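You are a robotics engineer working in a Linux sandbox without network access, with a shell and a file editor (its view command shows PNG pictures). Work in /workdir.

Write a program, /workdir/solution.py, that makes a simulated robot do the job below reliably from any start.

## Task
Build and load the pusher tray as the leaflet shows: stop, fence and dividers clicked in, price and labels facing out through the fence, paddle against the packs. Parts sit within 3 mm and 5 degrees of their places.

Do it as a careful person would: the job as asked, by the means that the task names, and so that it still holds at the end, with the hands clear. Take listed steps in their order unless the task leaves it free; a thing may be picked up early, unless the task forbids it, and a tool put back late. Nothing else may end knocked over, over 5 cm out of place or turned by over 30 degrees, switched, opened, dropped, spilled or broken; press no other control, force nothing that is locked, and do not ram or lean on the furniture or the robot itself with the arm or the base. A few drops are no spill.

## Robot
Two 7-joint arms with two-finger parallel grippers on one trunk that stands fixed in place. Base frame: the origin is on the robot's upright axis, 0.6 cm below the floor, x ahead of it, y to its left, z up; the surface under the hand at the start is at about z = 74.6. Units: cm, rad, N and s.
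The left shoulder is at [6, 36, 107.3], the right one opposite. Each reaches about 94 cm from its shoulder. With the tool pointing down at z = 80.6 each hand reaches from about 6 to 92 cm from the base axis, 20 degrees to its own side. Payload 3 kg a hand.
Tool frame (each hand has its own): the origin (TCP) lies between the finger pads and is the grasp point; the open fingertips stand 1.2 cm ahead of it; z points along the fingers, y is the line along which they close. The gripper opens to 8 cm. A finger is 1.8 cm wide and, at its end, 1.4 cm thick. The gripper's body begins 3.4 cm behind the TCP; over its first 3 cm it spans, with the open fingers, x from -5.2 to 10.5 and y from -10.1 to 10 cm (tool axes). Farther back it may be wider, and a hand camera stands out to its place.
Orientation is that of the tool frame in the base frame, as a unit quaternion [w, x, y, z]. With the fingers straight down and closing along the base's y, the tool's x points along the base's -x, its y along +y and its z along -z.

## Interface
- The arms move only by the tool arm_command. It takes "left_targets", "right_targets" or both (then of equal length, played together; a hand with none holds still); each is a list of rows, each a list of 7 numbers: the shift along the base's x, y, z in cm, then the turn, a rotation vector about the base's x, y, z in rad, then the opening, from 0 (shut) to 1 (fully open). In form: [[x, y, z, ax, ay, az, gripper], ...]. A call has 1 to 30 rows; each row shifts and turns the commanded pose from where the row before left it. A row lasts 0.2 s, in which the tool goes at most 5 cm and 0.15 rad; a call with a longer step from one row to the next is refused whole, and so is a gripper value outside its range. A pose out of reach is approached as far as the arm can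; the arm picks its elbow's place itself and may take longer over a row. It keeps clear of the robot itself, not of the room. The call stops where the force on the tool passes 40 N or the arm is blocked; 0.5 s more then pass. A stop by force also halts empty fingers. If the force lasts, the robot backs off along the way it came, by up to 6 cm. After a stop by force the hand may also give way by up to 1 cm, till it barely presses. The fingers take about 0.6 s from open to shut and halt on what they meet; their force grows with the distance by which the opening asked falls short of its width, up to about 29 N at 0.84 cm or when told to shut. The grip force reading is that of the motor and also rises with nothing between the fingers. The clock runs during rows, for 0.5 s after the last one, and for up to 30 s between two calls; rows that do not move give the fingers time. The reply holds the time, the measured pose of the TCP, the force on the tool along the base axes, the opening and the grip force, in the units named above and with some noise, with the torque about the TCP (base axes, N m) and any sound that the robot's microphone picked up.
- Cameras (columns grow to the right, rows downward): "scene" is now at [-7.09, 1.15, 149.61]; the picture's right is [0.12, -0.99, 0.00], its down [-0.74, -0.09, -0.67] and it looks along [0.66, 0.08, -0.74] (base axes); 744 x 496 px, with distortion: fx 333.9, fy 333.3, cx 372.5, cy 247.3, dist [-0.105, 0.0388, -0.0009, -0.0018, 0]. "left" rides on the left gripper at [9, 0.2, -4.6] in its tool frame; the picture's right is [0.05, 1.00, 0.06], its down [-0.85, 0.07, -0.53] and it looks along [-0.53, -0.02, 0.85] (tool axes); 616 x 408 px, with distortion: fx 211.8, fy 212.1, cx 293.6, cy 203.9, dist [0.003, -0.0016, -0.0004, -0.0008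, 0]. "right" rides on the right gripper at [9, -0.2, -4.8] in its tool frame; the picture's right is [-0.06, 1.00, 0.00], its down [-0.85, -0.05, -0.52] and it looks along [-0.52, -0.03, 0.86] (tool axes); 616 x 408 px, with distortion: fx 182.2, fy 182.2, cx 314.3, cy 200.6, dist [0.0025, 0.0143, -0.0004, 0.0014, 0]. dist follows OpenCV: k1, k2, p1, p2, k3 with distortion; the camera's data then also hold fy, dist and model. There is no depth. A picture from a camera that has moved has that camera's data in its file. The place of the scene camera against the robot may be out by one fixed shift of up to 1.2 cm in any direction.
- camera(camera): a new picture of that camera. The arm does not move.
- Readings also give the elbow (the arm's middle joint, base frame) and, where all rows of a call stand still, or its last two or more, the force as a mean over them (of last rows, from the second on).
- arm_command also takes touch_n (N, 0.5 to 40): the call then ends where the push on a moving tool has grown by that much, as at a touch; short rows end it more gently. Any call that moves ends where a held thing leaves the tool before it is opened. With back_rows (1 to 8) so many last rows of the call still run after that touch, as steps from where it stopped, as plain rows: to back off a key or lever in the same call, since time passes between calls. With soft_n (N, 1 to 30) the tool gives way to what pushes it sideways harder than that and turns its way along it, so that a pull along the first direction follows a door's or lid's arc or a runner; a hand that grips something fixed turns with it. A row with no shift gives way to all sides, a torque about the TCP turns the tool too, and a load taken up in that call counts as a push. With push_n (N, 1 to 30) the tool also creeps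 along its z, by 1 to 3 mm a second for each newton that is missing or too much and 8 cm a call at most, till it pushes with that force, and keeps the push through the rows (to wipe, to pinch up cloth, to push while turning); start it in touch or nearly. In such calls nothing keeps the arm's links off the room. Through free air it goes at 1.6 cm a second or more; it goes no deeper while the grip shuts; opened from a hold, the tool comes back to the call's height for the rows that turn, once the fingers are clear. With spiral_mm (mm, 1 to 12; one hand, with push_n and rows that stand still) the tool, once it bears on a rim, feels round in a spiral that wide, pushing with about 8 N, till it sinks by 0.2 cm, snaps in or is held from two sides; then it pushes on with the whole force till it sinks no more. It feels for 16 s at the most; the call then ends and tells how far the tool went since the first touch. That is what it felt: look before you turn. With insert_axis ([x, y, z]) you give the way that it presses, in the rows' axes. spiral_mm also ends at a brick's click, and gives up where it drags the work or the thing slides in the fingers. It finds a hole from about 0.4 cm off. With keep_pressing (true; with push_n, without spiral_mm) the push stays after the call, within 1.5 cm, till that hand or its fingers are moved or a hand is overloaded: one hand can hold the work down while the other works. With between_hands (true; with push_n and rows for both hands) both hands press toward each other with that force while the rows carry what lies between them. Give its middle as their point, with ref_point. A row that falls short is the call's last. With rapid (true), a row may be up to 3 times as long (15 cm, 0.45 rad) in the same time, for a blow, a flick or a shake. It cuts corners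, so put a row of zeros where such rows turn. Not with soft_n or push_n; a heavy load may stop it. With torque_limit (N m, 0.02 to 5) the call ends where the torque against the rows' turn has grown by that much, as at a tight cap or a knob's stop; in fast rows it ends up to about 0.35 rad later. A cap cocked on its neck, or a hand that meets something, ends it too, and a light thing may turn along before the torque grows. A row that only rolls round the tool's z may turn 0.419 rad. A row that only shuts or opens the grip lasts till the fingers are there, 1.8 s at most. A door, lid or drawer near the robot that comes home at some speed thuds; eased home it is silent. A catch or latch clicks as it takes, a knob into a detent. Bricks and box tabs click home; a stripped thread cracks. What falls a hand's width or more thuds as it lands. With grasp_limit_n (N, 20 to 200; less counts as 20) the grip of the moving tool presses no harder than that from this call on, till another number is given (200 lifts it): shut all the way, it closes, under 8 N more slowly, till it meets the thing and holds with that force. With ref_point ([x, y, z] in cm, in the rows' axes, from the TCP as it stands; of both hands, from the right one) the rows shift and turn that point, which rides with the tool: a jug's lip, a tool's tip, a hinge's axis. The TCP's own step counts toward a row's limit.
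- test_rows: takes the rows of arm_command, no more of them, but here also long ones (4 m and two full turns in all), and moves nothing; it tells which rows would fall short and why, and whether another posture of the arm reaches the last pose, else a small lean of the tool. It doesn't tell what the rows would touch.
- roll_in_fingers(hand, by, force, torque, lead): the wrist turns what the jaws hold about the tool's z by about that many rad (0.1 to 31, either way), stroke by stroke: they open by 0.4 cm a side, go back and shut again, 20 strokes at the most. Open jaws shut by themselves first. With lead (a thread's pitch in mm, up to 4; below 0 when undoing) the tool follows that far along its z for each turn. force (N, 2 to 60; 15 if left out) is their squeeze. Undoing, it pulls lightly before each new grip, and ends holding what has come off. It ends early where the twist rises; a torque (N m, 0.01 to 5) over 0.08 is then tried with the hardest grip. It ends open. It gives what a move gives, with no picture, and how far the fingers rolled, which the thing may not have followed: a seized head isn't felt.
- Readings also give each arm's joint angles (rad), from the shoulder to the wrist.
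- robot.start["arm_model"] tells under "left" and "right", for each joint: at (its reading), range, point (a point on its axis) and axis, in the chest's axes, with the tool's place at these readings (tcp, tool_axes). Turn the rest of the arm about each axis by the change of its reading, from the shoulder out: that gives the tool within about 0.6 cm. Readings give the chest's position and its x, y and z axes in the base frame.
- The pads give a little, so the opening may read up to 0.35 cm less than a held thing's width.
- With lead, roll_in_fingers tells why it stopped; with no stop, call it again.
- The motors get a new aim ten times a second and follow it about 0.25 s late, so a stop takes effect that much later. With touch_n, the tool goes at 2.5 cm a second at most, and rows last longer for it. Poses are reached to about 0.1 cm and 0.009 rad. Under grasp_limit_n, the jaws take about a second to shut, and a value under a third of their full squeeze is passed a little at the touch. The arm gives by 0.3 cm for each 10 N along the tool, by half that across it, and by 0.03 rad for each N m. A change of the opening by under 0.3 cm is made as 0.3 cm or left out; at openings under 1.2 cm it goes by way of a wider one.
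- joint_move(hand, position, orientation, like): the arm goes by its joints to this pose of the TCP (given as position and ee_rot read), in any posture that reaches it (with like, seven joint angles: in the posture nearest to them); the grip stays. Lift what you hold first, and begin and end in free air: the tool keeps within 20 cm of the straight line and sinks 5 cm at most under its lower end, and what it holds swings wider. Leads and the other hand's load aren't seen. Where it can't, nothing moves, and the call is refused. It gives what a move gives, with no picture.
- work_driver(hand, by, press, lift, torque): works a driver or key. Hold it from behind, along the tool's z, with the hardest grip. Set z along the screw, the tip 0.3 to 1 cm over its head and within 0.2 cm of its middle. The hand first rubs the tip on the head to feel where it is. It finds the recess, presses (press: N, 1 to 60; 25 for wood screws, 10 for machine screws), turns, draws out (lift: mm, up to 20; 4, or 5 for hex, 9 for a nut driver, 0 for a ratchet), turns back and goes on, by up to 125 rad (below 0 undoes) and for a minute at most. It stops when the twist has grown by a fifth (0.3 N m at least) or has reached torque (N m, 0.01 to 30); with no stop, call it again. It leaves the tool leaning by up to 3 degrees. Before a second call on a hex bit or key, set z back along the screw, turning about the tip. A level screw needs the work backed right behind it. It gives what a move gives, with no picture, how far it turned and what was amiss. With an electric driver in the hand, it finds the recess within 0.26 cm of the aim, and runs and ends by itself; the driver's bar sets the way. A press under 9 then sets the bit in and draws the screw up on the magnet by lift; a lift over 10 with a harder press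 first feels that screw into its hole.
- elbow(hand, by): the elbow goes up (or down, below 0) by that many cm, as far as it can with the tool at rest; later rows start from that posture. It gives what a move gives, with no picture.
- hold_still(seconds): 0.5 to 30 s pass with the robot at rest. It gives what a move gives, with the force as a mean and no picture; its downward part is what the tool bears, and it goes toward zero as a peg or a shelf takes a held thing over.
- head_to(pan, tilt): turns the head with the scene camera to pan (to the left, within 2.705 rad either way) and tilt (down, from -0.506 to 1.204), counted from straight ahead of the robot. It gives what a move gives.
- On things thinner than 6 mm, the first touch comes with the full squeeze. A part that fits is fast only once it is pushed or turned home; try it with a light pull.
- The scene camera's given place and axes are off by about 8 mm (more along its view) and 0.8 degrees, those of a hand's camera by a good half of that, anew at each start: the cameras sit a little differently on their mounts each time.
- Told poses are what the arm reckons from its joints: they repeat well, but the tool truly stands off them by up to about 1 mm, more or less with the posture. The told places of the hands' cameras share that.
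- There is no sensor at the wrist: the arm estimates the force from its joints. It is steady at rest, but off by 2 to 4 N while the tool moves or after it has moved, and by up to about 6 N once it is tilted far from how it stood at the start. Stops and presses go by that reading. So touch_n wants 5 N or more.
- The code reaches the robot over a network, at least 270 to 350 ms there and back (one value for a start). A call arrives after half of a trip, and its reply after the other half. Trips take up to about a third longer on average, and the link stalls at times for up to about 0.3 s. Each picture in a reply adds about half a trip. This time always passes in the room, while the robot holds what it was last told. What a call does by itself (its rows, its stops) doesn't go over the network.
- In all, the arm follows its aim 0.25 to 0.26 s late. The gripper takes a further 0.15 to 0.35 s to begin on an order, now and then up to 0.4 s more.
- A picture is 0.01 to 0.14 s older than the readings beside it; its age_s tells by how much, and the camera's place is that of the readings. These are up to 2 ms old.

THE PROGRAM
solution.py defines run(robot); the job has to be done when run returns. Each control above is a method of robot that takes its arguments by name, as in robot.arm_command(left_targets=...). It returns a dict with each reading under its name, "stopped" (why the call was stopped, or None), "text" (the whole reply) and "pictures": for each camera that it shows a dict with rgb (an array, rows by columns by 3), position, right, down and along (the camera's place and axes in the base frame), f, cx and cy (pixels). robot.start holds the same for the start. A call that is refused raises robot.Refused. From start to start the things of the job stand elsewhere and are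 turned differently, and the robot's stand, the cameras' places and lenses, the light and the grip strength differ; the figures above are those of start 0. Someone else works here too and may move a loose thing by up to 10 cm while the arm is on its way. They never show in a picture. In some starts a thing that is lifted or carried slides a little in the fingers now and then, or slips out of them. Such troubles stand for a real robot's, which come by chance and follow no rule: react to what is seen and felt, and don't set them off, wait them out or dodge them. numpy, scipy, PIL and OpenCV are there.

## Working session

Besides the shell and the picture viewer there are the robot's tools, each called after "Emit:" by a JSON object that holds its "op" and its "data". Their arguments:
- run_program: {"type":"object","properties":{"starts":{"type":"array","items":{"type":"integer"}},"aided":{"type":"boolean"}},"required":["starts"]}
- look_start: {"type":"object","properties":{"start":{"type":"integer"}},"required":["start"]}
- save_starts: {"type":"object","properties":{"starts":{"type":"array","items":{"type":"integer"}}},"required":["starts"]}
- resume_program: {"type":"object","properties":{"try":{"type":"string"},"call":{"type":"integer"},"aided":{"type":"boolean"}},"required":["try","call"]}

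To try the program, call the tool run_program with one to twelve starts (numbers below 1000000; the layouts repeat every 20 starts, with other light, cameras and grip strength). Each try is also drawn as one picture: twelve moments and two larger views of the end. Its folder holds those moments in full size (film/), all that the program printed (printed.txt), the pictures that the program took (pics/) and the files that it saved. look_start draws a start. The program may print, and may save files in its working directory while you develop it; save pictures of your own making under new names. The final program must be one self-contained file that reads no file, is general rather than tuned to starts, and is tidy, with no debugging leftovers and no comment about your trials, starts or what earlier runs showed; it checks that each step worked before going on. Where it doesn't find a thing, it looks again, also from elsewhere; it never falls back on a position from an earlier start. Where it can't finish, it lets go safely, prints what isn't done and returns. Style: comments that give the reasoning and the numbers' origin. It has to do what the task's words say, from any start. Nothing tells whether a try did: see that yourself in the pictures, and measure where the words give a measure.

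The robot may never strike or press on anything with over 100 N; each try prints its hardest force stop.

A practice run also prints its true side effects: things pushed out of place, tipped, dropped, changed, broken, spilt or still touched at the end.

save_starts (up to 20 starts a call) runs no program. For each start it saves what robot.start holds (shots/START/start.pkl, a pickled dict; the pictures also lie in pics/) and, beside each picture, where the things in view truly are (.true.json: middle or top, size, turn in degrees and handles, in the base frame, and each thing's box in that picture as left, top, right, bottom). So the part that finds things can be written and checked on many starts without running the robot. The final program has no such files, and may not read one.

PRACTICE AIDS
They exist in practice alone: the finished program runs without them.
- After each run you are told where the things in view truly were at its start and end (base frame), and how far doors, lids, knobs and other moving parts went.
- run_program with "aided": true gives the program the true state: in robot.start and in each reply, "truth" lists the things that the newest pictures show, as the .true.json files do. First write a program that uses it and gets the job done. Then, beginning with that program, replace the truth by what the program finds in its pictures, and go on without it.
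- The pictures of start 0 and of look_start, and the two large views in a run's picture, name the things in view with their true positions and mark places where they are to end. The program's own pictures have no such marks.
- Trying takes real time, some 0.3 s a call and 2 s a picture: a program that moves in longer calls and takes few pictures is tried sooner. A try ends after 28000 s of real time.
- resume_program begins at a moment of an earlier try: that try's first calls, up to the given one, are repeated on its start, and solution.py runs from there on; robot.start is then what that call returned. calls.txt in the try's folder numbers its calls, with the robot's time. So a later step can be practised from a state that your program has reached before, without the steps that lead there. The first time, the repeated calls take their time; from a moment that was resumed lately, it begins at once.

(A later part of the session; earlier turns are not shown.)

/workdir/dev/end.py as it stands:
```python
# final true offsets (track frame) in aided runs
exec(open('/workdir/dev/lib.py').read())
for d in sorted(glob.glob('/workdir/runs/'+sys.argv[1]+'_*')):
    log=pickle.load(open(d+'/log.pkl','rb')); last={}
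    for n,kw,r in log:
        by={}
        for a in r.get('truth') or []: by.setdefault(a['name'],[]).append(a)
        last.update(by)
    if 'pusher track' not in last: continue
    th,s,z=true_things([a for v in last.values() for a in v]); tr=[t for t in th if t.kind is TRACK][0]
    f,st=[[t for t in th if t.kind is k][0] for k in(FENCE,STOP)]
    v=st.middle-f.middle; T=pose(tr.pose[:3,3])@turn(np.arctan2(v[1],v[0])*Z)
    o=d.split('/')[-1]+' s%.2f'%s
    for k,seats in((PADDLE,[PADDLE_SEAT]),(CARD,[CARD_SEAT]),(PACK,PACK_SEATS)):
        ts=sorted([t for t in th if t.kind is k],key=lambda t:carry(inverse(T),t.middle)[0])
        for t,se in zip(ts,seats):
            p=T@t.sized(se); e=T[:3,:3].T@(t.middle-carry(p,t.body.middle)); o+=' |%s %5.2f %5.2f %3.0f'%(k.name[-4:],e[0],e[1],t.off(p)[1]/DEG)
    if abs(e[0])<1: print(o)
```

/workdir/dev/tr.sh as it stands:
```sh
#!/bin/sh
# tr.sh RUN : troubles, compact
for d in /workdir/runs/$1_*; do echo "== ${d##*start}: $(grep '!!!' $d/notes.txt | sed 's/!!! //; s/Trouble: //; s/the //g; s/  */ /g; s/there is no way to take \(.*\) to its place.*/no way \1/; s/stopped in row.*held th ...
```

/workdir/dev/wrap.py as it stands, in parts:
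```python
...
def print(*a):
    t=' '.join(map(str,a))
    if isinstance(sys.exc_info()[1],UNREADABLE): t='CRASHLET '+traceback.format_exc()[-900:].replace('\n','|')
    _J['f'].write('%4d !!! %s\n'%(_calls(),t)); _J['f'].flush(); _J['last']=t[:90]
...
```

Emit:
{"op": "run_program", "data": {"starts": [213,217,218,220,221,222,223,224,225,226], "aided": true}}

```text
start 213: the program ran to its end; ended at 1336 s after 679 calls; force stops 0; side effects: none; picture: runs/040_start213/film.png
truly, at the start (base frame, cm): pusher track middle [51.9, -7.4, 74.9], turned -71.0 degrees; pusher paddle middle [60.7, 29.2, 77.4], turned -15.0 degrees; coil spring middle [44.5, -32.1, 75.8], turned 70.0 degrees; sprout price card middle [64.9, 20.6, 76.9], turned 26.0 degrees; slim sprout pack middle [34.9, -38.0, 78.4], turned -91.0 degrees; slim sprout pack middle [54.4, 13.8, 78.4], turned -53.0 degrees; slim sprout pack middle [63.8, -39.3, 78.4], turned -97.0 degrees; rear stop middle [43.8, 21.9, 74.7], turned -109.0 degrees; clear fence middle [41.5, -45.5, 74.5], turned 84.0 degrees; lane divider middle [33.0, -3.8, 76.5], turned -95.0 degrees; lane divider middle [38.9, -13.8, 76.5], turned -81.0 degrees; leaflet middle [80.5, -16.0, 86.7], turned -102.0 degrees; card holder middle [64.9, 20.7, 74.7], turned 26.0 degrees; spring holder middle [44.5, -32.1, 74.7], turned -108.0 degrees
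truly, at the end (base frame, cm): pusher track middle [51.7, -7.2, 74.9], turned -71.0 degrees; pusher paddle middle [52.8, -10.2, 78.5], turned -72.0 degrees; coil spring middle [53.0, -10.9, 77.5], turned 108.0 degrees; sprout price card middle [47.5, 5.0, 78.4], turned -161.0 degrees; slim sprout pack middle [49.7, -1.8, 80.3], turned -162.0 degrees; slim sprout pack middle [48.2, 2.4, 80.3], turned -161.0 degrees; slim sprout pack middle [51.2, -5.9, 80.3], turned -162.0 degrees; rear stop middle [55.3, -17.7, 76.1], turned -71.0 degrees; clear fence middle [47.4, 5.1, 76.6], turned -71.0 degrees; lane divider middle [46.5, -7.8, 77.1], turned -71.0 degrees; lane divider middle [56.1, -4.5, 77.1], turned -71.0 degrees; plum middle [51.6, 84.2, 77.0], turned -12.0 degrees; plum middle [58.4, 83.8, 77.0], turned 78.0 degrees
The tray is built and loaded.

start 217: the program ran to its end; ended at 1495 s after 774 calls; force stops 0; side effects: none; picture: runs/040_start217/film.png
truly, at the start (base frame, cm): pusher track middle [73.2, -13.0, 75.1], turned 76.0 degrees; pusher paddle middle [86.7, 16.7, 77.6], turned -80.0 degrees; coil spring middle [59.2, -35.1, 76.0], turned 48.0 degrees; sprout price card middle [50.3, -30.5, 77.1], turned -79.0 degrees; slim sprout pack middle [65.9, -42.2, 78.7], turned -143.0 degrees; slim sprout pack middle [72.6, 12.3, 78.7], turned -96.0 degrees; slim sprout pack middle [78.2, 35.2, 78.7], turned 133.0 degrees; rear stop middle [53.5, -57.7, 74.9], turned -96.0 degrees; clear fence middle [61.5, 9.0, 74.7], turned -21.0 degrees; lane divider middle [52.7, -11.6, 76.7], turned -93.0 degrees; lane divider middle [59.2, -10.4, 76.7], turned -83.0 degrees; card holder middle [50.1, -30.5, 74.9], turned -79.0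 degrees; spring holder middle [59.2, -35.1, 74.9], turned -132.0 degrees
truly, at the end (base frame, cm): pusher track middle [73.0, -13.5, 75.1], turned 77.0 degrees; pusher paddle middle [73.8, -10.5, 78.7], turned 77.0 degrees; coil spring middle [74.0, -9.9, 77.8], turned 77.0 degrees; sprout price card middle [70.0, -26.4, 78.7], turned -14.0 degrees; slim sprout pack middle [72.6, -15.0, 80.6], turned -14.0 degrees; slim sprout pack middle [70.7, -23.6, 80.6], turned -14.0 degrees; slim sprout pack middle [71.6, -19.3, 80.6], turned -14.0 degrees; rear stop middle [75.7, -2.5, 76.4], turned 77.0 degrees; clear fence middle [70.0, -26.3, 76.8], turned 76.0 degrees; lane divider middle [77.8, -15.8, 77.3], turned -103.0 degrees; lane divider middle [67.7, -13.4, 77.3], turned -103.0 degrees
The tray is built and loaded.

start 218: the program ran to its end; ended at 1691 s after 844 calls; force stops 0; side effects: none; picture: runs/040_start218/film.png
truly, at the start (base frame, cm): pusher track middle [76.4, -10.8, 75.7], turned 79.0 degrees; pusher paddle middle [72.6, -30.1, 78.3], turned -110.0 degrees; coil spring middle [59.7, -36.6, 76.7], turned -132.0 degrees; sprout price card middle [80.8, 20.6, 77.8], turned -34.0 degrees; slim sprout pack middle [53.5, -30.1, 79.5], turned -104.0 degrees; slim sprout pack middle [70.8, 9.1, 79.5], turned 16.0 degrees; slim sprout pack middle [78.6, 32.6, 79.5], turned 0.0 degrees; rear stop middle [68.8, 23.9, 75.5], turned 115.0 degrees; clear fence middle [70.6, -42.9, 75.3], turned 62.0 degrees; lane divider middle [65.5, -8.6, 77.4], turned -110.0 degrees; lane divider middle [53.9, -4.1, 77.4], turned -113.0 degrees; spring holder middle [59.7, -36.6, 75.5], turned -129.0 degrees
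truly, at the end (base frame, cm): pusher track middle [76.4, -11.0, 75.7], turned 78.0 degrees; pusher paddle middle [77.0, -7.9, 79.5], turned 79.0 degrees; coil spring middle [77.2, -7.2, 78.5], turned -101.0 degrees; sprout price card middle [73.5, -24.6, 79.5], turned -12.0 degrees; slim sprout pack middle [74.2, -21.7, 81.5], turned -12.0 degrees; slim sprout pack middle [75.1, -17.1, 81.5], turned -11.0 degrees; slim sprout pack middle [76.2, -12.6, 81.5], turned -11.0 degrees; rear stop middle [78.8, 0.6, 77.1], turned 78.0 degrees; clear fence middle [73.5, -24.6, 77.6], turned 78.0 degrees; lane divider middle [70.8, -11.1, 78.1], turned -102.0 degrees; lane divider middle [81.4, -13.3, 78.1], turned -102.0 degrees
The tray is built and loaded.

start 220: the program ran to its end; ended at 1151 s after 633 calls; force stops 0; side effects: none; picture: runs/040_start220/film.png
truly, at the start (base frame, cm): pusher track middle [60.4, -0.3, 75.6], turned -83.0 degrees; pusher paddle middle [78.4, -19.4, 78.1], turned 46.0 degrees; coil spring middle [63.2, -31.2, 76.6], turned 59.0 degrees; sprout price card middle [75.1, 23.2, 77.6], turned -34.0 degrees; slim sprout pack middle [50.5, -27.5, 79.3], turned 103.0 degrees; slim sprout pack middle [60.1, 25.0, 79.3], turned -77.0 degrees; slim sprout pack middle [45.5, 35.7, 79.3], turned -173.0 degrees; rear stop middle [78.8, -30.3, 75.4], turned -10.0 degrees; clear fence middle [44.3, 22.5, 75.2], turned -92.0 degrees; lane divider middle [44.7, -2.6, 77.3], turned -85.0 degrees; lane divider middle [49.3, -5.3, 77.3], turned -93.0 degrees; card holder middle [75.0, 23.1, 75.4], turned -34.0 degrees; spring holder middle [63.2, -31.2, 75.4], turned -121.0 degrees; leaflet middle [91.3, -6.2, 88.7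], turned -76.0 degrees
truly, at the end (base frame, cm): pusher track middle [60.4, -0.1, 75.6], turned -83.0 degrees; pusher paddle middle [60.8, -3.4, 79.3], turned -82.0 degrees; coil spring middle [61.0, -4.2, 78.3], turned 98.0 degrees; sprout price card middle [58.7, 13.4, 79.2], turned -173.0 degrees; slim sprout pack middle [60.1, 1.3, 81.2], turned -172.0 degrees; slim sprout pack middle [59.1, 10.5, 81.2], turned -173.0 degrees; slim sprout pack middle [59.7, 5.8, 81.2], turned -172.0 degrees; rear stop middle [61.8, -11.6, 76.9], turned -83.0 degrees; clear fence middle [58.7, 13.4, 77.4], turned -83.0 degrees; lane divider middle [55.0, 0.4, 77.9], turned -83.0 degrees; lane divider middle [65.5, 1.7, 77.9], turned -83.0 degrees; plum middle [36.9, 89.8, 77.6], turned 3.0 degrees; plum middle [43.6, 91.3, 77.6], turned 93.0 degrees
The tray is built and loaded.

start 221: the program ran to its end; ended at 1494 s after 755 calls; force stops 0; side effects: none; picture: runs/040_start221/film.png
truly, at the start (base frame, cm): pusher track middle [44.3, -5.5, 74.1], turned -81.0 degrees; pusher paddle middle [63.8, -25.8, 76.7], turned -41.0 degrees; coil spring middle [41.6, -30.0, 75.1], turned 99.0 degrees; sprout price card middle [44.5, 21.4, 76.2], turned -74.0 degrees; slim sprout pack middle [56.7, 20.3, 77.8], turned 26.0 degrees; slim sprout pack middle [27.0, -22.2, 77.8], turned -92.0 degrees; slim sprout pack middle [54.1, 33.5, 77.8], turned -99.0 degrees; rear stop middle [52.4, -30.6, 73.9], turned 73.0 degrees; clear fence middle [38.5, 20.0, 73.7], turned 10.0 degrees; lane divider middle [27.5, -4.1, 75.8], turned -95.0 degrees; lane divider middle [32.4, -12.5, 75.8], turned -88.0 degrees; card holder middle [44.4, 21.3, 73.9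], turned -74.0 degrees; leaflet middle [74.7, 6.3, 85.7], turned -97.0 degrees; spring holder middle [41.6, -30.0, 73.9], turned -81.0 degrees
truly, at the end (base frame, cm): pusher track middle [44.3, -5.3, 74.1], turned -81.0 degrees; pusher paddle middle [44.8, -8.6, 77.8], turned -80.0 degrees; coil spring middle [45.0, -9.3, 76.8], turned 100.0 degrees; sprout price card middle [42.2, 8.0, 77.8], turned -170.0 degrees; slim sprout pack middle [44.1, -4.0, 79.7], turned -170.0 degrees; slim sprout pack middle [42.8, 5.1, 79.7], turned -172.0 degrees; slim sprout pack middle [43.3, 0.5, 79.7], turned -170.0 degrees; rear stop middle [46.1, -16.6, 75.4], turned -81.0 degrees; clear fence middle [42.2, 8.0, 75.9], turned -81.0 degrees; lane divider middle [38.9, -5.0, 76.4], turned -81.0 degrees; lane divider middle [49.3, -3.3, 76.4], turned -81.0 degrees; plum middle [40.7, 89.7, 76.1], turned -9.0 degrees; plum middle [47.5, 89.7, 76.1], turned 81.0 degrees
The tray is built and loaded.

start 222: the program ran to its end; ended at 1188 s after 640 calls; force stops 0; side effects: none; picture: runs/040_start222/film.png
truly, at the start (base frame, cm): pusher track middle [55.9, -15.8, 74.5], turned -109.0 degrees; pusher paddle middle [74.0, 26.7, 77.0], turned -111.0 degrees; coil spring middle [48.8, -38.5, 75.5], turned 89.0 degrees; sprout price card middle [58.8, -38.3, 76.6], turned 76.0 degrees; slim sprout pack middle [71.8, 5.0, 78.2], turned 64.0 degrees; slim sprout pack middle [54.7, 7.2, 78.2], turned -51.0 degrees; slim sprout pack middle [34.6, -30.8, 78.2], turned 78.0 degrees; rear stop middle [64.3, -46.1, 74.3], turned 111.0 degrees; clear fence middle [44.5, 6.9, 74.1], turned -59.0 degrees; lane divider middle [37.0, -12.0, 76.2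], turned -86.0 degrees; lane divider middle [43.4, -15.5, 76.2], turned -108.0 degrees; spring holder middle [48.8, -38.5, 74.3], turned -91.0 degrees; card holder middle [59.0, -38.4, 74.3], turned 76.0 degrees; leaflet middle [84.7, -22.9, 87.6], turned -96.0 degrees
truly, at the end (base frame, cm): pusher track middle [55.9, -15.9, 74.5], turned -109.0 degrees; pusher paddle middle [54.8, -19.0, 78.2], turned -109.0 degrees; coil spring middle [54.6, -19.7, 77.2], turned -109.0 degrees; sprout price card middle [60.3, -3.1, 78.1], turned 162.0 degrees; slim sprout pack middle [56.3, -14.6, 80.1], turned 161.0 degrees; slim sprout pack middle [59.3, -5.8, 80.1], turned 161.0 degrees; slim sprout pack middle [57.8, -10.3, 80.1], turned 161.0 degrees; rear stop middle [52.1, -26.8, 75.8], turned -109.0 degrees; clear fence middle [60.3, -3.1, 76.3], turned 71.0 degrees; lane divider middle [51.3, -13.1, 76.8], turned -109.0 degrees; lane divider middle [61.3, -16.5, 76.8], turned -109.0 degrees; plum middle [60.6, 78.1, 76.5], turned -16.0 degrees; spring holder middle [48.8, -38.5, 74.3], turned -91.0 degrees
The tray is built and loaded.

start 223: the program ran to its end; ended at 1619 s after 858 calls; force stops 0; side effects: none; picture: runs/040_start223/film.png
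truly, at the start (base frame, cm): pusher track middle [72.9, -3.4, 75.6], turned 102.0 degrees; pusher paddle middle [83.4, -32.8, 78.4], turned 178.0 degrees; coil spring middle [62.7, -25.3, 76.7], turned -81.0 degrees; sprout price card middle [79.2, 40.5, 77.9], turned 66.0 degrees; slim sprout pack middle [79.9, 24.1, 79.7], turned -103.0 degrees; slim sprout pack middle [70.6, 23.8, 79.7], turned 140.0 degrees; slim sprout pack middle [53.2, -30.7, 79.7], turned -132.0 degrees; rear stop middle [63.5, -39.6, 75.5], turned -93.0 degrees; clear fence middle [56.6, 22.9, 75.2], turned -40.0 degrees; lane divider middle [48.9, 7.1, 77.5], turned -88.0 degrees; lane divider middle [55.2, -4.2, 77.5], turned -90.0 degrees; spring holder middle [62.7, -25.3, 75.5], turned -82.0 degrees; card holder middle [79.4, 40.4, 75.5], turned 66.0 degrees
truly, at the end (base frame, cm): pusher track middle [73.0, -3.6, 75.6], turned 102.0 degrees; pusher paddle middle [72.2, -0.2, 79.7], turned 102.0 degrees; coil spring middle [72.1, 0.5, 78.7], turned -78.0 degrees; slim sprout pack middle [75.2, -15.0, 81.8], turned 12.0 degrees; slim sprout pack middle [73.4, -5.2, 81.8], turned 12.0 degrees; slim sprout pack middle [74.4, -10.0, 81.8], turned 12.0 degrees; rear stop middle [70.4, 8.7, 77.1], turned -78.0 degrees; clear fence middle [76.0, -18.1, 77.6], turned 102.0 degrees; lane divider middle [78.9, -3.7, 78.1], turned -78.0 degrees; lane divider middle [67.6, -6.1, 78.1], turned -78.0 degrees
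The tray is built and loaded.

start 224: the program ran to its end; ended at 1344 s after 671 calls; force stops 0; side effects: none; picture: runs/040_start224/film.png
truly, at the start (base frame, cm): pusher track middle [57.0, -1.7, 75.8], turned -113.0 degrees; pusher paddle middle [69.7, 35.4, 78.6], turned 55.0 degrees; coil spring middle [48.3, -28.0, 76.9], turned 88.0 degrees; sprout price card middle [37.5, -23.7, 78.1], turned -110.0 degrees; slim sprout pack middle [74.9, 21.3, 79.8], turned 179.0 degrees; slim sprout pack middle [55.4, 23.2, 79.8], turned -138.0 degrees; slim sprout pack middle [62.2, -24.8, 79.8], turned -67.0 degrees; rear stop middle [48.2, -40.6, 75.6], turned -165.0 degrees; clear fence middle [41.3, 28.2, 75.4], turned 120.0 degrees; lane divider middle [36.8, 3.3, 77.6], turned -94.0 degrees; lane divider middle [43.7, 4.2, 77.6], turned -96.0 degrees; spring holder middle [48.3, -28.0, 75.6], turned -92.0 degrees; leaflet middle [81.3, -9.0, 88.6], turned -92.0 degrees; card holder middle [37.4, -23.7, 75.6], turned -110.0 degrees
truly, at the end (base frame, cm): pusher track middle [57.0, -1.7, 75.8], turned -113.0 degrees; pusher paddle middle [55.6, -5.0, 79.9], turned -114.0 degrees; coil spring middle [55.3, -5.7, 78.8], turned 66.0 degrees; sprout price card middle [63.0, 11.9, 79.8], turned 157.0 degrees; slim sprout pack middle [57.7, -0.3, 81.9], turned 156.0 degrees; slim sprout pack middle [61.6, 9.1, 81.9], turned 157.0 degrees; slim sprout pack middle [59.7, 4.3, 81.9], turned 156.0 degrees; rear stop middle [52.0, -13.3, 77.2], turned -113.0 degrees; clear fence middle [62.9, 11.9, 77.8], turned 67.0 degrees; lane divider middle [52.2, 1.8, 78.3], turned -113.0 degrees; lane divider middle [62.9, -2.8, 78.3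], turned -113.0 degrees
The tray is built and loaded.

start 225: the program ran to its end; ended at 1680 s after 822 calls; force stops 0; side effects: none; picture: runs/040_start225/film.png
truly, at the start (base frame, cm): pusher track middle [66.4, -9.7, 74.3], turned -75.0 degrees; pusher paddle middle [69.6, -30.8, 76.9], turned -145.0 degrees; coil spring middle [62.9, -35.7, 75.3], turned 103.0 degrees; sprout price card middle [55.4, 25.0, 76.4], turned 28.0 degrees; slim sprout pack middle [57.1, 14.2, 78.1], turned 128.0 degrees; slim sprout pack middle [49.9, -35.3, 78.1], turned 121.0 degrees; slim sprout pack middle [55.8, 35.0, 78.1], turned -124.0 degrees; rear stop middle [81.0, -44.0, 74.1], turned 157.0 degrees; clear fence middle [42.1, 16.5, 73.9], turned -79.0 degrees; lane divider middle [45.7, -10.4, 76.0], turned -86.0 degrees; lane divider middle [54.0, -4.1, 76.0], turned -80.0 degrees; card holder middle [55.4, 24.9, 74.1], turned 28.0 degrees; spring holder middle [62.9, -35.7, 74.1], turned -80.0 degrees; leaflet middle [89.0, -8.2, 85.7], turned -75.0 degrees
truly, at the end (base frame, cm): pusher track middle [66.4, -9.6, 74.3], turned -75.0 degrees; pusher paddle middle [67.3, -12.8, 78.2], turned -74.0 degrees; coil spring middle [67.6, -13.6, 77.1], turned 106.0 degrees; sprout price card middle [62.7, 4.0, 78.1], turned -165.0 degrees; slim sprout pack middle [63.6, 1.2, 80.1], turned -165.0 degrees; slim sprout pack middle [66.0, -8.1, 80.1], turned -164.0 degrees; slim sprout pack middle [64.8, -3.6, 80.1], turned -164.0 degrees; rear stop middle [69.6, -21.1, 75.6], turned -74.0 degrees; clear fence middle [62.7, 4.0, 76.1], turned 105.0 degrees; lane divider middle [60.8, -9.8, 76.6], turned -75.0 degrees; lane divider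 middle [71.4, -6.9, 76.6], turned -75.0 degrees; plum middle [41.2, 80.6, 76.3], turned 0.0 degrees; plum middle [47.9, 81.7, 76.3], turned 91.0 degrees; plum middle [46.8, 88.5, 76.3], turned -106.0 degrees
The tray is built and loaded.

start 226: the program ran to its end; ended at 1349 s after 694 calls; force stops 0; side effects: none; picture: runs/040_start226/film.png
truly, at the start (base frame, cm): pusher track middle [56.0, 1.2, 75.1], turned -81.0 degrees; pusher paddle middle [59.6, -26.7, 77.9], turned 53.0 degrees; coil spring middle [45.4, -30.8, 76.2], turned 90.0 degrees; sprout price card middle [52.7, 25.9, 77.4], turned -92.0 degrees; slim sprout pack middle [60.3, 24.8, 79.1], turned 93.0 degrees; slim sprout pack middle [34.5, -29.5, 79.1], turned -90.0 degrees; slim sprout pack middle [53.0, 39.8, 79.1], turned -60.0 degrees; rear stop middle [59.2, -36.0, 74.9], turned 40.0 degrees; clear fence middle [36.3, 19.7, 74.7], turned 153.0 degrees; lane divider middle [37.0, -9.1, 76.9], turned -95.0 degrees; lane divider middle [43.7, -0.3, 76.9], turned -85.0 degrees; card holder middle [52.5, 25.9, 74.9], turned -92.0 degrees; spring holder middle [45.4, -30.8, 74.9], turned -90.0 degrees; leaflet middle [81.0, 5.5, 87.1], turned -93.0 degrees
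truly, at the end (base frame, cm): pusher track middle [56.0, 1.4, 75.1], turned -80.0 degrees; pusher paddle middle [56.6, -2.0, 79.2], turned -81.0 degrees; coil spring middle [56.7, -2.9, 78.1], turned 99.0 degrees; sprout price card middle [53.5, 16.0, 79.1], turned -171.0 degrees; slim sprout pack middle [55.7, 3.0, 81.2], turned -171.0 degrees; slim sprout pack middle [54.1, 12.9, 81.2], turned -171.0 degrees; slim sprout pack middle [55.0, 7.9, 81.2], turned -171.0 degrees; rear stop middle [58.1, -11.0, 76.5], turned -80.0 degrees; clear fence middle [53.6, 16.0, 77.1], turned -81.0 degrees; lane divider middle [50.1, 1.7, 77.6], turned -81.0 degrees; lane divider middle [61.5, 3.7, 77.6], turned -80.0 degrees
The tray is built and loaded.
```

```bash
cd /workdir && sh dev/tr.sh 040 150; python dev/end.py 040; cp -r src tmp/src_040
```

```text
== 213:  219 stopped (right hand): held thing left tool; commanded pose is now measured one; 233 left arm has no clear way; 646 The tray is built and loaded.
== 217:  569 REAL DROP; 592 no way pack; 734 The tray is built and loaded.
== 218:  798 The tray is built and loaded.
== 220:  600 The tray is built and loaded.
== 221:  69 stopped (right hand): held thing left tool; commanded pose is now measured one; 174 REAL DROP; 226 REAL DROP; 325 REAL DROP; 718 The tray is built and loaded.
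== 222:  608 The tray is built and loaded.
== 223:  398 left arm fell short; 401 left arm fell short; 424 divider does not go into its seat; 445 divider does not go into its seat; 538 divider did not click; 813 The tray is built and loaded.
== 224:  637 The tray is built and loaded.
== 225:  55 paddle has slipped out of fingers; 139 paddle is not in its seat; 196 spring does not go into its seat; 231 fence has slipped out of fingers; 332 REAL DROP; 445 stopped (left hand): held thing left tool; commanded pose is now measured one; 784 The tray is built and loaded.
== 226:  516 pack does not go into its seat; 545 pack has slipped out of fingers; 658 The tray is built and loaded.
040_start213 s0.94 |ddle  0.03  0.06   1 |card  0.12  0.03   0 |pack  0.02 -0.16   0 |pack -0.05 -0.12   1 |pack -0.12 -0.05   1
040_start217 s0.96 |ddle -0.10 -0.08   0 |card -0.04 -0.09   1 |pack  0.02 -0.12   1 |pack -0.18  0.01   1 |pack -0.26  0.04   1
040_start218 s1.00 |ddle -0.20  0.05   1 |card -0.06  0.04   0 |pack -0.04 -0.05   0 |pack -0.17  0.02   1 |pack -0.25 -0.13   1
040_start220 s0.98 |ddle  0.03 -0.01   1 |card -0.04 -0.03   0 |pack -0.01  0.01   0 |pack  0.01  0.03   1 |pack -0.10 -0.13   1
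040_start221 s0.97 |ddle  0.08 -0.02   1 |card -0.03  0.01   1 |pack  0.05  0.15   1 |pack  0.00 -0.08   1 |pack -0.00  0.01   1
040_start222 s0.98 |ddle  0.01 -0.03   0 |card -0.01 -0.03   1 |pack -0.02 -0.09   0 |pack  0.02 -0.04   0 |pack -0.04 -0.05   0
040_start223 s1.07 |ddle -0.09  0.09   0 |card -0.04  0.03   0 |pack  0.00  0.18   0 |pack -0.08 -0.06   0 |pack -0.20 -0.06   0
040_start224 s1.07 |ddle -0.01  0.03   1 |card -0.05  0.11   0 |pack -0.09 -0.07   0 |pack -0.09  0.10   1 |pack -0.11  0.09   1
040_start225 s1.02 |ddle -0.08  0.02   1 |card -0.06  0.04   0 |pack -0.13  0.16   0 |pack -0.06  0.05   1 |pack -0.18  0.01   1
040_start226 s1.07 |ddle -0.12  0.03   0 |card -0.09 -0.07   0 |pack -0.08  0.02   0 |pack -0.12  0.08   0 |pack -0.19 -0.03   0
```

View /workdir/runs/040_start223/film.png

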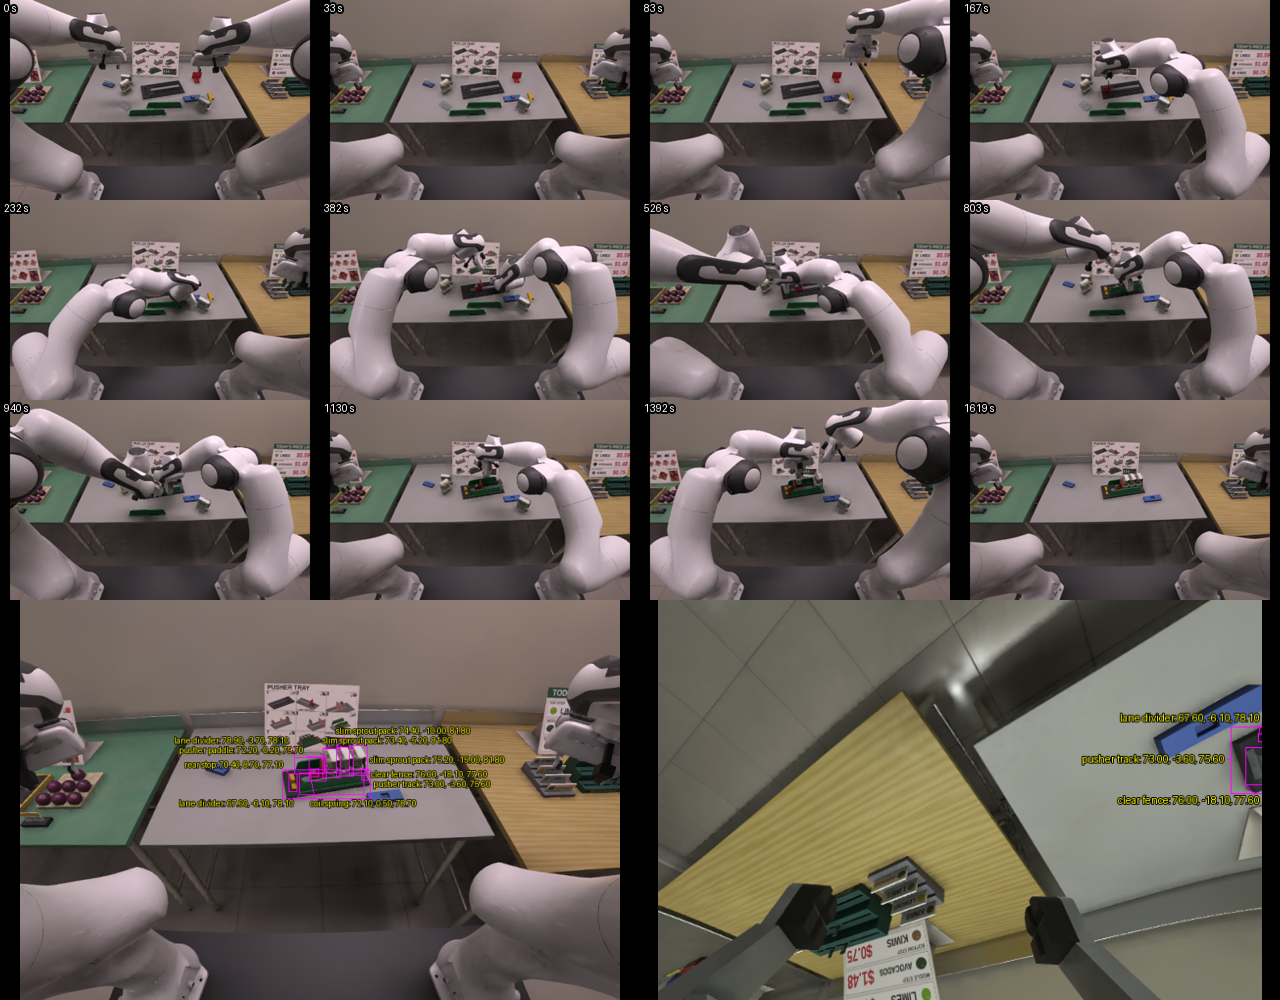

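```bash
cd /workdir && cat dev/end.py; cat dev/n.sh; grep -n "PACK_SEATS\|PADDLE_SEAT\|PACK_TO_PADDLE\|RUN_UP\|PADDLE_BACK" src/b_parts.py src/f_plan.py; sh dev/n.sh 040:218 715 800 | cut -c1-190 | grep -v "track " | tail -40
```

```text
# final true offsets (track frame) in aided runs
exec(open('/workdir/dev/lib.py').read())
for d in sorted(glob.glob('/workdir/runs/'+sys.argv[1]+'_*')):
    log=pickle.load(open(d+'/log.pkl','rb')); last={}
    for n,kw,r in log:
        by={}
        for a in r.get('truth') or []: by.setdefault(a['name'],[]).append(a)
        last.update(by)
    if 'pusher track' not in last: continue
    th,s,z=true_things([a for v in last.values() for a in v]); tr=[t for t in th if t.kind is TRACK][0]
    f,st=[[t for t in th if t.kind is k][0] for k in(FENCE,STOP)]
    v=st.middle-f.middle; T=pose(tr.pose[:3,3])@turn(np.arctan2(v[1],v[0])*Z)
    o=d.split('/')[-1]+' s%.2f'%s
    for k,seats in((PADDLE,[PADDLE_SEAT]),(CARD,[CARD_SEAT]),(PACK,PACK_SEATS)):
        ts=sorted([t for t in th if t.kind is k],key=lambda t:carry(inverse(T),t.middle)[0])
        for t,se in zip(ts,seats):
            p=T@t.sized(se); e=T[:3,:3].T@(t.middle-carry(p,t.body.middle)); o+=' |%s %5.2f %5.2f %3.0f'%(k.name[-4:],e[0],e[1],t.off(p)[1]/DEG)
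    if abs(e[0])<1: print(o)
#!/bin/sh
# n.sh RUN:START from to
awk -v a=$2 -v b=$3 '$1>=a && $1<=b' /workdir/runs/$(echo $1 | sed 's/:/_start/')/notes.txt | grep -v -e strayed | sed 's/  */ /g' | cut -c1-150
src/b_parts.py:126:PADDLE_BACK = shift(8.3, 0, SLAB_TOP)       # 0.2 before the stop, which leaves room for fingers between the packs
src/b_parts.py:127:PADDLE_SEAT = shift(3.35, 0, SLAB_TOP)      # 0.2 ahead of the drawing, which leaves air between it and the packs
src/b_parts.py:132:PACK_SEATS = [shift(x, 0, LANE_FLOOR) @ FACING_OUT for x in (-10.85, -6.05, -1.35)]
src/b_parts.py:133:PACK_PITCH, PACK_TO_PADDLE = 4.6, 4.8       # between their middles when they touch
src/f_plan.py:9:RUN_UP = 0.5        # room between the fingertips and what they are about to push
src/f_plan.py:49:    """Poses of the shut hand with its fingertips RUN_UP before or behind a point of the paddle."""
src/f_plan.py:57:            yield shift(side * RUN_UP) @ tool, 0, 12 * abs(roll)
 720 1550 lower pack 0.00 -0.03 -0.03 0.00 1.00
 730 1560 confirm pack sup 0.62 moved 0.10 0.2 err(-0.07 0.06 -0.19|0 t0) 0.66 0.32
 730 1560 check pack 1.00 0.10 0.00
 730 1560 STEP close_up 253.32
 730 1560 reach paddle 17.71
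 739 1577 confirm paddle sup 0.72 moved 0.14 0.1 err(-0.00 -0.01 -0.17|0 t0) 0.80 0.00
 748 1599 confirm paddle sup 0.62 moved 0.11 0.6 err(-0.04 -0.09 -0.17|1 t0) 0.63 0.00
 748 1599 pushed paddle 2.50 1.90 0.10 2.70 1.20
 751 1602 confirm paddle sup 0.71 moved 0.13 0.2 err(-0.03 -0.09 -0.17|0 t0) 0.68 0.00
 751 1602 pushed paddle 1.60 0.43 1.20 2.40 1.70
 754 1605 confirm paddle sup 0.69 moved 0.05 0.1 err(-0.00 -0.13 -0.16|0 t0) 0.67 0.00
 754 1605 pushed paddle 0.43 -0.01 1.80 2.70 1.30
 768 1634 confirm paddle sup 0.76 moved 0.15 0.1 err(-0.00 -0.09 -0.16|0 t0) 0.82 0.00
 791 1682 confirm paddle sup 0.73 moved 0.13 0.2 err(0.06 0.00 -0.17|1 t0) 0.83 0.00
 792 1682 confirm paddle sup 0.67 moved 0.01 0.1 err(0.08 0.00 -0.17|1 t0) 0.79 0.00
 792 1682 check paddle 1.00 0.15 0.01
 792 1682 STEP inspect 257.30
 793 1682 confirm paddle sup 0.68 moved 0.00 0.0 err(0.08 -0.01 -0.17|1 t0) 0.79 0.00
 793 1682 confirm spring sup 0.50 moved 0.06 0.0 err(0.03 0.09 -0.14|1 t90) 0.25 0.00
 793 1682 check spring 1.00 0.14 0.00
 794 1682 confirm pack sup 0.74 moved 0.08 0.3 err(0.09 -0.14 -0.21|0 t0) 0.45 0.00
 794 1682 check pack 1.00 0.15 0.00
 795 1682 confirm pack sup 0.65 moved 0.19 0.8 err(0.01 -0.00 -0.20|0 t0) 0.47 1.00
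 795 1682 check pack 1.00 0.21 0.01
 796 0 confirm pack sup 0.59 moved 0.07 1.0 err(0.03 0.15 -0.18|0 t0) 0.35 0.00
 796 0 check pack 1.00 0.09 0.02
 796 0 STEP finish 258.21
 798 !!! The tray is built and loaded.
 798 1691 END 258.26
```

```bash
cd /workdir && cat dev/lib.py | head -70; sed -n 115,182p src/b_parts.py; cat start0/pics/000_scene.json | head -c 600; ls shots/0/pics; python -c "
import json;d=json.load(open('shots/0/pics/000_scene.true.json'));print(str(d)[:1500])"
```

```text
# dev helpers: load the sources, truth -> things
import glob,json,pickle,sys,time,os
for _f in sorted(glob.glob('/workdir/src/*.py')): exec(compile(open(_f).read(),_f,'exec'))
exec(open('/workdir/dev/truth.py').read())
np.set_printoptions(precision=2,suppress=True,linewidth=170)
def load_run(d):
    """-> arms, cams, views (each with .call,.state), log"""
    log=pickle.load(open(d+'/log.pkl','rb'))
    class R: start=log[0][2]
    arms=[Arm(R,n,None) for n in('left','right')]
    files=[f for f in sorted(glob.glob(d+'/pics/*.png'),key=lambda f:int(os.path.basename(f).split('_')[0])) if not os.path.basename(f).startswith('000')]
    pts=np.array([(x,y,74.2) for x in range(40,86,2) for y in range(-44,45,2)],float)
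    cams={}; views=[]
    for i,(name,kw,r) in enumerate(log):
        if 'left_position' in r: [a.read(r) for a in arms]
        if name=='camera':
            c=kw['camera']; f=files.pop(0); p=dict(r['pictures'][c],rgb=cv2.imread(f)[...,::-1])
            if c not in cams: cams[c]=Camera(c,p)
            v=View(cams[c],p,[(b[0][0],b[1]) for b in(a.balls(a.pose,a.joints,a.width) for a in arms)],pts); v.f=f; v.call=i; v.truth=r.get('truth'); v.tools=[a.pose for a in arms]; views.append(v)
    return arms,cams,views,log
def layout(n):
    T={}
    for f in glob.glob(f'/workdir/shots/{n%20}/pics/*.true.json'):
        for a in json.load(open(f))['things']: T[(a['name'],tuple(a['centre']))]=a
    return true_things(list(T.values()))
def crop(v,things,size=300,pad=14,gam=.7,dots=True):
    P=np.vstack([carry(t.pose,t.look.points[~t.look.hides(carry(inverse(t.pose),v.eye),t.look.points,-.01)]) for t in things]); u=v.project(P)
    u0=v.project(carry(things[0].pose,things[0].body.corners)); u0=np.clip(u0,0,v.camera.size)
    m=(u0.min(0)+u0.max(0))/2; k=size/((u0.max(0)-u0.min(0)).max()+2*pad)*(1 if v.camera.name=='scene' else -1)
    im=cv2.warpAffine(v.rgb[...,::-1],np.array([[k,0,size/2-k*m[0]],[0,k,size/2-k*m[1]]]),(size,size),flags=cv2.INTER_CUBIC); im=(255*np.clip(im*.6,0,1)**gam).astype(np.uint8)
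    if dots:
        for q in u: cv2.circle(im,tuple(np.round(np.clip(size/2+(q-m)*k,-9,999)).astype(int).tolist()),1 if size>350 else 0,(255,0,255),-1)
    return im
def sheet(ims,c,out='/workdir/tmp/m.png'):
    ims=list(ims)
    while len(ims)%c: ims.append(ims[0]*0)
    cv2.imwrite(out,np.vstack([np.hstack(ims[i:i+c]) for i in range(0,len(ims),c)]))
SURVEYS=sorted(glob.glob('/workdir/runs/00[78]_*'))
def start_of(d): return int(d.rstrip('/').split('start')[-1])
def calibrated(d):
    arms,cams,views,log=load_run(d); e,p,s=pickle.load(open('/workdir/tmp/cal.pkl','rb'))[d]
    for c in cams: cams[c].error=e[c]
    return views,Thing(TRACK,s,p)
def note(*a): pass
KINDS={k.name:k for k in globals().copy().values() if isinstance(k,Kind)}
class Replay:
    """rebuild room/eyes of a run at a call number"""
    def __init__(s,d):
        s.d=d=glob.glob('/workdir/runs/'+d.replace(':','_start'))[0] if not os.path.isdir(d) else d
        s.log=pickle.load(open(d+'/log.pkl','rb')); s.states=pickle.load(open(d+'/states.pkl','rb'))
        s.calls=[l for l in s.log if l[0]!='test_rows']
        fs=[f for f in sorted(glob.glob(d+'/pics/*.png'),key=lambda f:int(os.path.basename(f).split('_')[0])) if not os.path.basename(f).startswith('000_')]
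        s.files=dict(zip([i for i,l in enumerate(s.calls) if l[0]=='camera'],fs))
        s.start=dict(s.log[0][2]); s.start['pictures']={n:dict(p,rgb=cv2.imread(f'{d}/pics/000_{n}.png')[...,::-1]) for n,p in s.start['pictures'].items()}
        s.job=Job(s); s.room,s.eyes=s.job.room,s.job.eyes
    def camera(s,camera):
        return {'pictures':{camera:dict(s.calls[s.n][2]['pictures'][camera],rgb=cv2.imread(s.files[s.n])[...,::-1])}}
    def arms_at(s,n):
        r=[l[2] for l in s.calls[:n+1] if 'left_position' in l[2]][-1]
        for a in s.room.arms: a.read(r); a.aim=a.pose; a.opening=a.width
    def at(s,n,after=False,st=None):
        st=(st or next((x for x in s.states if x[1]>=n+after),s.states[-1]))[4]; R=s.room
        R.things=[Thing(KINDS[k],sc,p) for k,sc,p,b in st['things']]
        for t,x in zip(R.things,st['things']): t.base=None if x[3] is None else R.things[x[3]]
        R.table,R.footing,R.unseen=st['table'],st['footing'],st['unseen']
        for k,e in st['cams'].items(): s.eyes.cameras[k].error=e
        s.arms_at(n)
        for a,(l,h,g,aim,o) in zip(R.arms,st['arms']):
            a.load=None if l is None else R.things[l]; a.hold=h; a.gripped=g
            if a.load: R.move(a.load,a.pose@h)
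               [(PAGE, 0.0, -X)] + [(carry(LEANING, box(0, width, height) + (0, y, z)), shade, -X)
                                    for y, z, width, height, shade in DRAWINGS],
               plain=False, blot=7.0, spacing=1.0)


SPRING_IN_HOLDER, CARD_IN_HOLDER = shift(z=2.0), shift(z=0.4)

# Where the leaflet puts each part, in the track's frame: x runs from the fence to the rear.
FACING_OUT = turn(-90 * DEG * Z)
SLAB_TOP, SOCKET_FLOOR, LANE_FLOOR = 1.2, 0.6, 1.95
PADDLE_ENTRY = shift(11.7, 0, SLAB_TOP)     # 0.7 behind the rail's end
PADDLE_BACK = shift(8.3, 0, SLAB_TOP)       # 0.2 before the stop, which leaves room for fingers between the packs
PADDLE_SEAT = shift(3.35, 0, SLAB_TOP)      # 0.2 ahead of the drawing, which leaves air between it and the packs
SPRING_IN_PADDLE = shift(0.85, 0, 2.5)
FENCE_SEAT, STOP_SEAT = shift(-13.8, 0, SOCKET_FLOOR), shift(11.8, 0, SOCKET_FLOOR)
CARD_SEAT = FENCE_SEAT @ shift(z=1.4) @ FACING_OUT
DIVIDER_SEATS = [shift(-1.2, y, SOCKET_FLOOR) for y in (5.4, -5.4)]
PACK_SEATS = [shift(x, 0, LANE_FLOOR) @ FACING_OUT for x in (-10.85, -6.05, -1.35)]
PACK_PITCH, PACK_TO_PADDLE = 4.6, 4.8       # between their middles when they touch
# Where fingertips push the paddle. They push low down, or it would tilt and jam: on its cup; on its plate,
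# just so high that the hand passes over the dividers; and on its spring, just above the stop.
ON_CUP, ON_PLATE, ON_SPRING = (2.5, 0, 1.4), (-2.5, 0, 2.2), (2.0, 0, 3.1)
# How far the spring goes into the paddle, the card into the fence, and a pack past the paddle's top.
CUP_DEPTH, SLOT_DEPTH, LANE_DEPTH = 1.2, 3.0, 6.5


class Thing:
    """One thing on the table, in a hand or in the tray."""

    def __init__(self, kind, scale, at):
        self.kind, self.pose = kind, at
        self.base = None        # the thing that it sits in, if it is not on the bare table
        self.resize(scale)

    def resize(self, scale):
        self.scale = scale
        self.body, self.look = self.kind.body.scaled(scale), self.kind.look.scaled(scale)

    def moved(self, at):
        other = copy.copy(self)
        other.pose = at
        return other

    def sized(self, T):
        """A pose given for the nominal kit, for this kit."""
        return pose(T[:3, 3] * self.scale, T[:3, :3])

    def resting(self, rest, spot, angle):
        """Its pose in one of its ways to rest, turned by that angle, with its middle over the spot."""
        rest = self.sized(rest)
        return pose(spot) @ turn(angle * Z) @ pose(carry(rest, self.body.middle) * [-1, -1, 0]) @ rest

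    @property
    def middle(self):
        return carry(self.pose, self.body.middle)

    @property
    def carrier(self):
        """The thing on the table in which this one sits, or else itself."""
        return self.base.carrier if self.base else self

    def gap(self, points):
        return self.body.gap(carry(inverse(self.pose), points))

    def off(self, place):
        """How far the thing's middle is from where it would be at that place, and by what angle."""
        angle = min(apart(self.pose, place @ way)[1] for way in self.kind.ways)
        return np.linalg.norm(self.middle - carry(place, self.body.middle)), angle
{"position": [-7.09, 1.15, 149.61], "right": [0.1218, -0.9926, 0.0], "down": [-0.7379, -0.0905, -0.6688], "along": [0.6639, 0.0814, -0.7434], "f": 333.9, "cx": 372.5, "cy": 247.3, "fy": 333.3, "dist": [-0.105, 0.0388, -0.0009, -0.0018, 0], "model": "radial", "age_s": 0.024}000_left.json
000_left.png
000_left.true.json
000_right.json
000_right.png
000_right.true.json
000_scene.json
000_scene.png
000_scene.true.json
{'time_s': 0.0, 'things': [{'name': 'pusher track', 'centre': [60.4, -0.3, 75.6], 'size': [29.5, 13.0, 1.9], 'yaw': -83.0, 'tilt': 0, 'foot_top_z': [74.6, 76.5], 'box': [351, 227, 454, 262]}, {'name': 'pusher paddle', 'centre': [78.4, -19.4, 78.1], 'size': [4.9, 7.1, 7.1], 'yaw': 46.0, 'tilt': 0, 'foot_top_z': [74.6, 81.7], 'box': [453, 194, 479, 217]}, {'name': 'coil spring', 'centre': [63.2, -31.2, 76.6], 'size': [2.6, 2.5, 2.0], 'yaw': 59.0, 'tilt': 90, 'foot_top_z': [75.3, 77.8], 'box': [500, 239, 511, 249]}, {'name': 'sprout price card', 'centre': [75.1, 23.2, 77.6], 'size': [5.9, 0.2, 5.3], 'yaw': -34.0, 'tilt': 3, 'foot_top_z': [75.0, 80.3], 'box': [325, 192, 340, 208]}, {'name': 'slim sprout pack', 'centre': [50.5, -27.5, 79.3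], 'size': [8.3, 4.5, 9.3], 'yaw': 103.0, 'tilt': 0, 'foot_top_z': [74.6, 83.9], 'box': [484, 252, 520, 287]}, {'name': 'slim sprout pack', 'centre': [60.1, 25.0, 79.3], 'size': [8.3, 4.5, 9.3], 'yaw': -77.0, 'tilt': 0, 'foot_top_z': [74.6, 83.9], 'box': [301, 212, 330, 243]}, {'name': 'slim sprout pack', 'centre': [45.5, 35.7, 79.3], 'size': [8.3, 4.5, 9.3], 'yaw': -173.0, 'tilt': 0, 'foot_top_z': [74.6, 83.9], 'box': [249, 241, 277, 283]}, {'name': 'rear stop', 'centre': [78.8, -30.3, 75.4], 'size': [1.6, 7.9, 3.3], 'yaw': -10.0, 'tilt': 90, 'foot_top_z': [74.6, 76.2], 'box': [482, 206, 507, 219]}, {'name': 'clear fence', 'centre': [44.3, 22.5, 75.2], 'size': [1.2, 7.9, 4.3], 'yaw': -92.0, 'tilt': 90, 'foot_top_z': [74.6, 75.8], 'box': [301, 26
```

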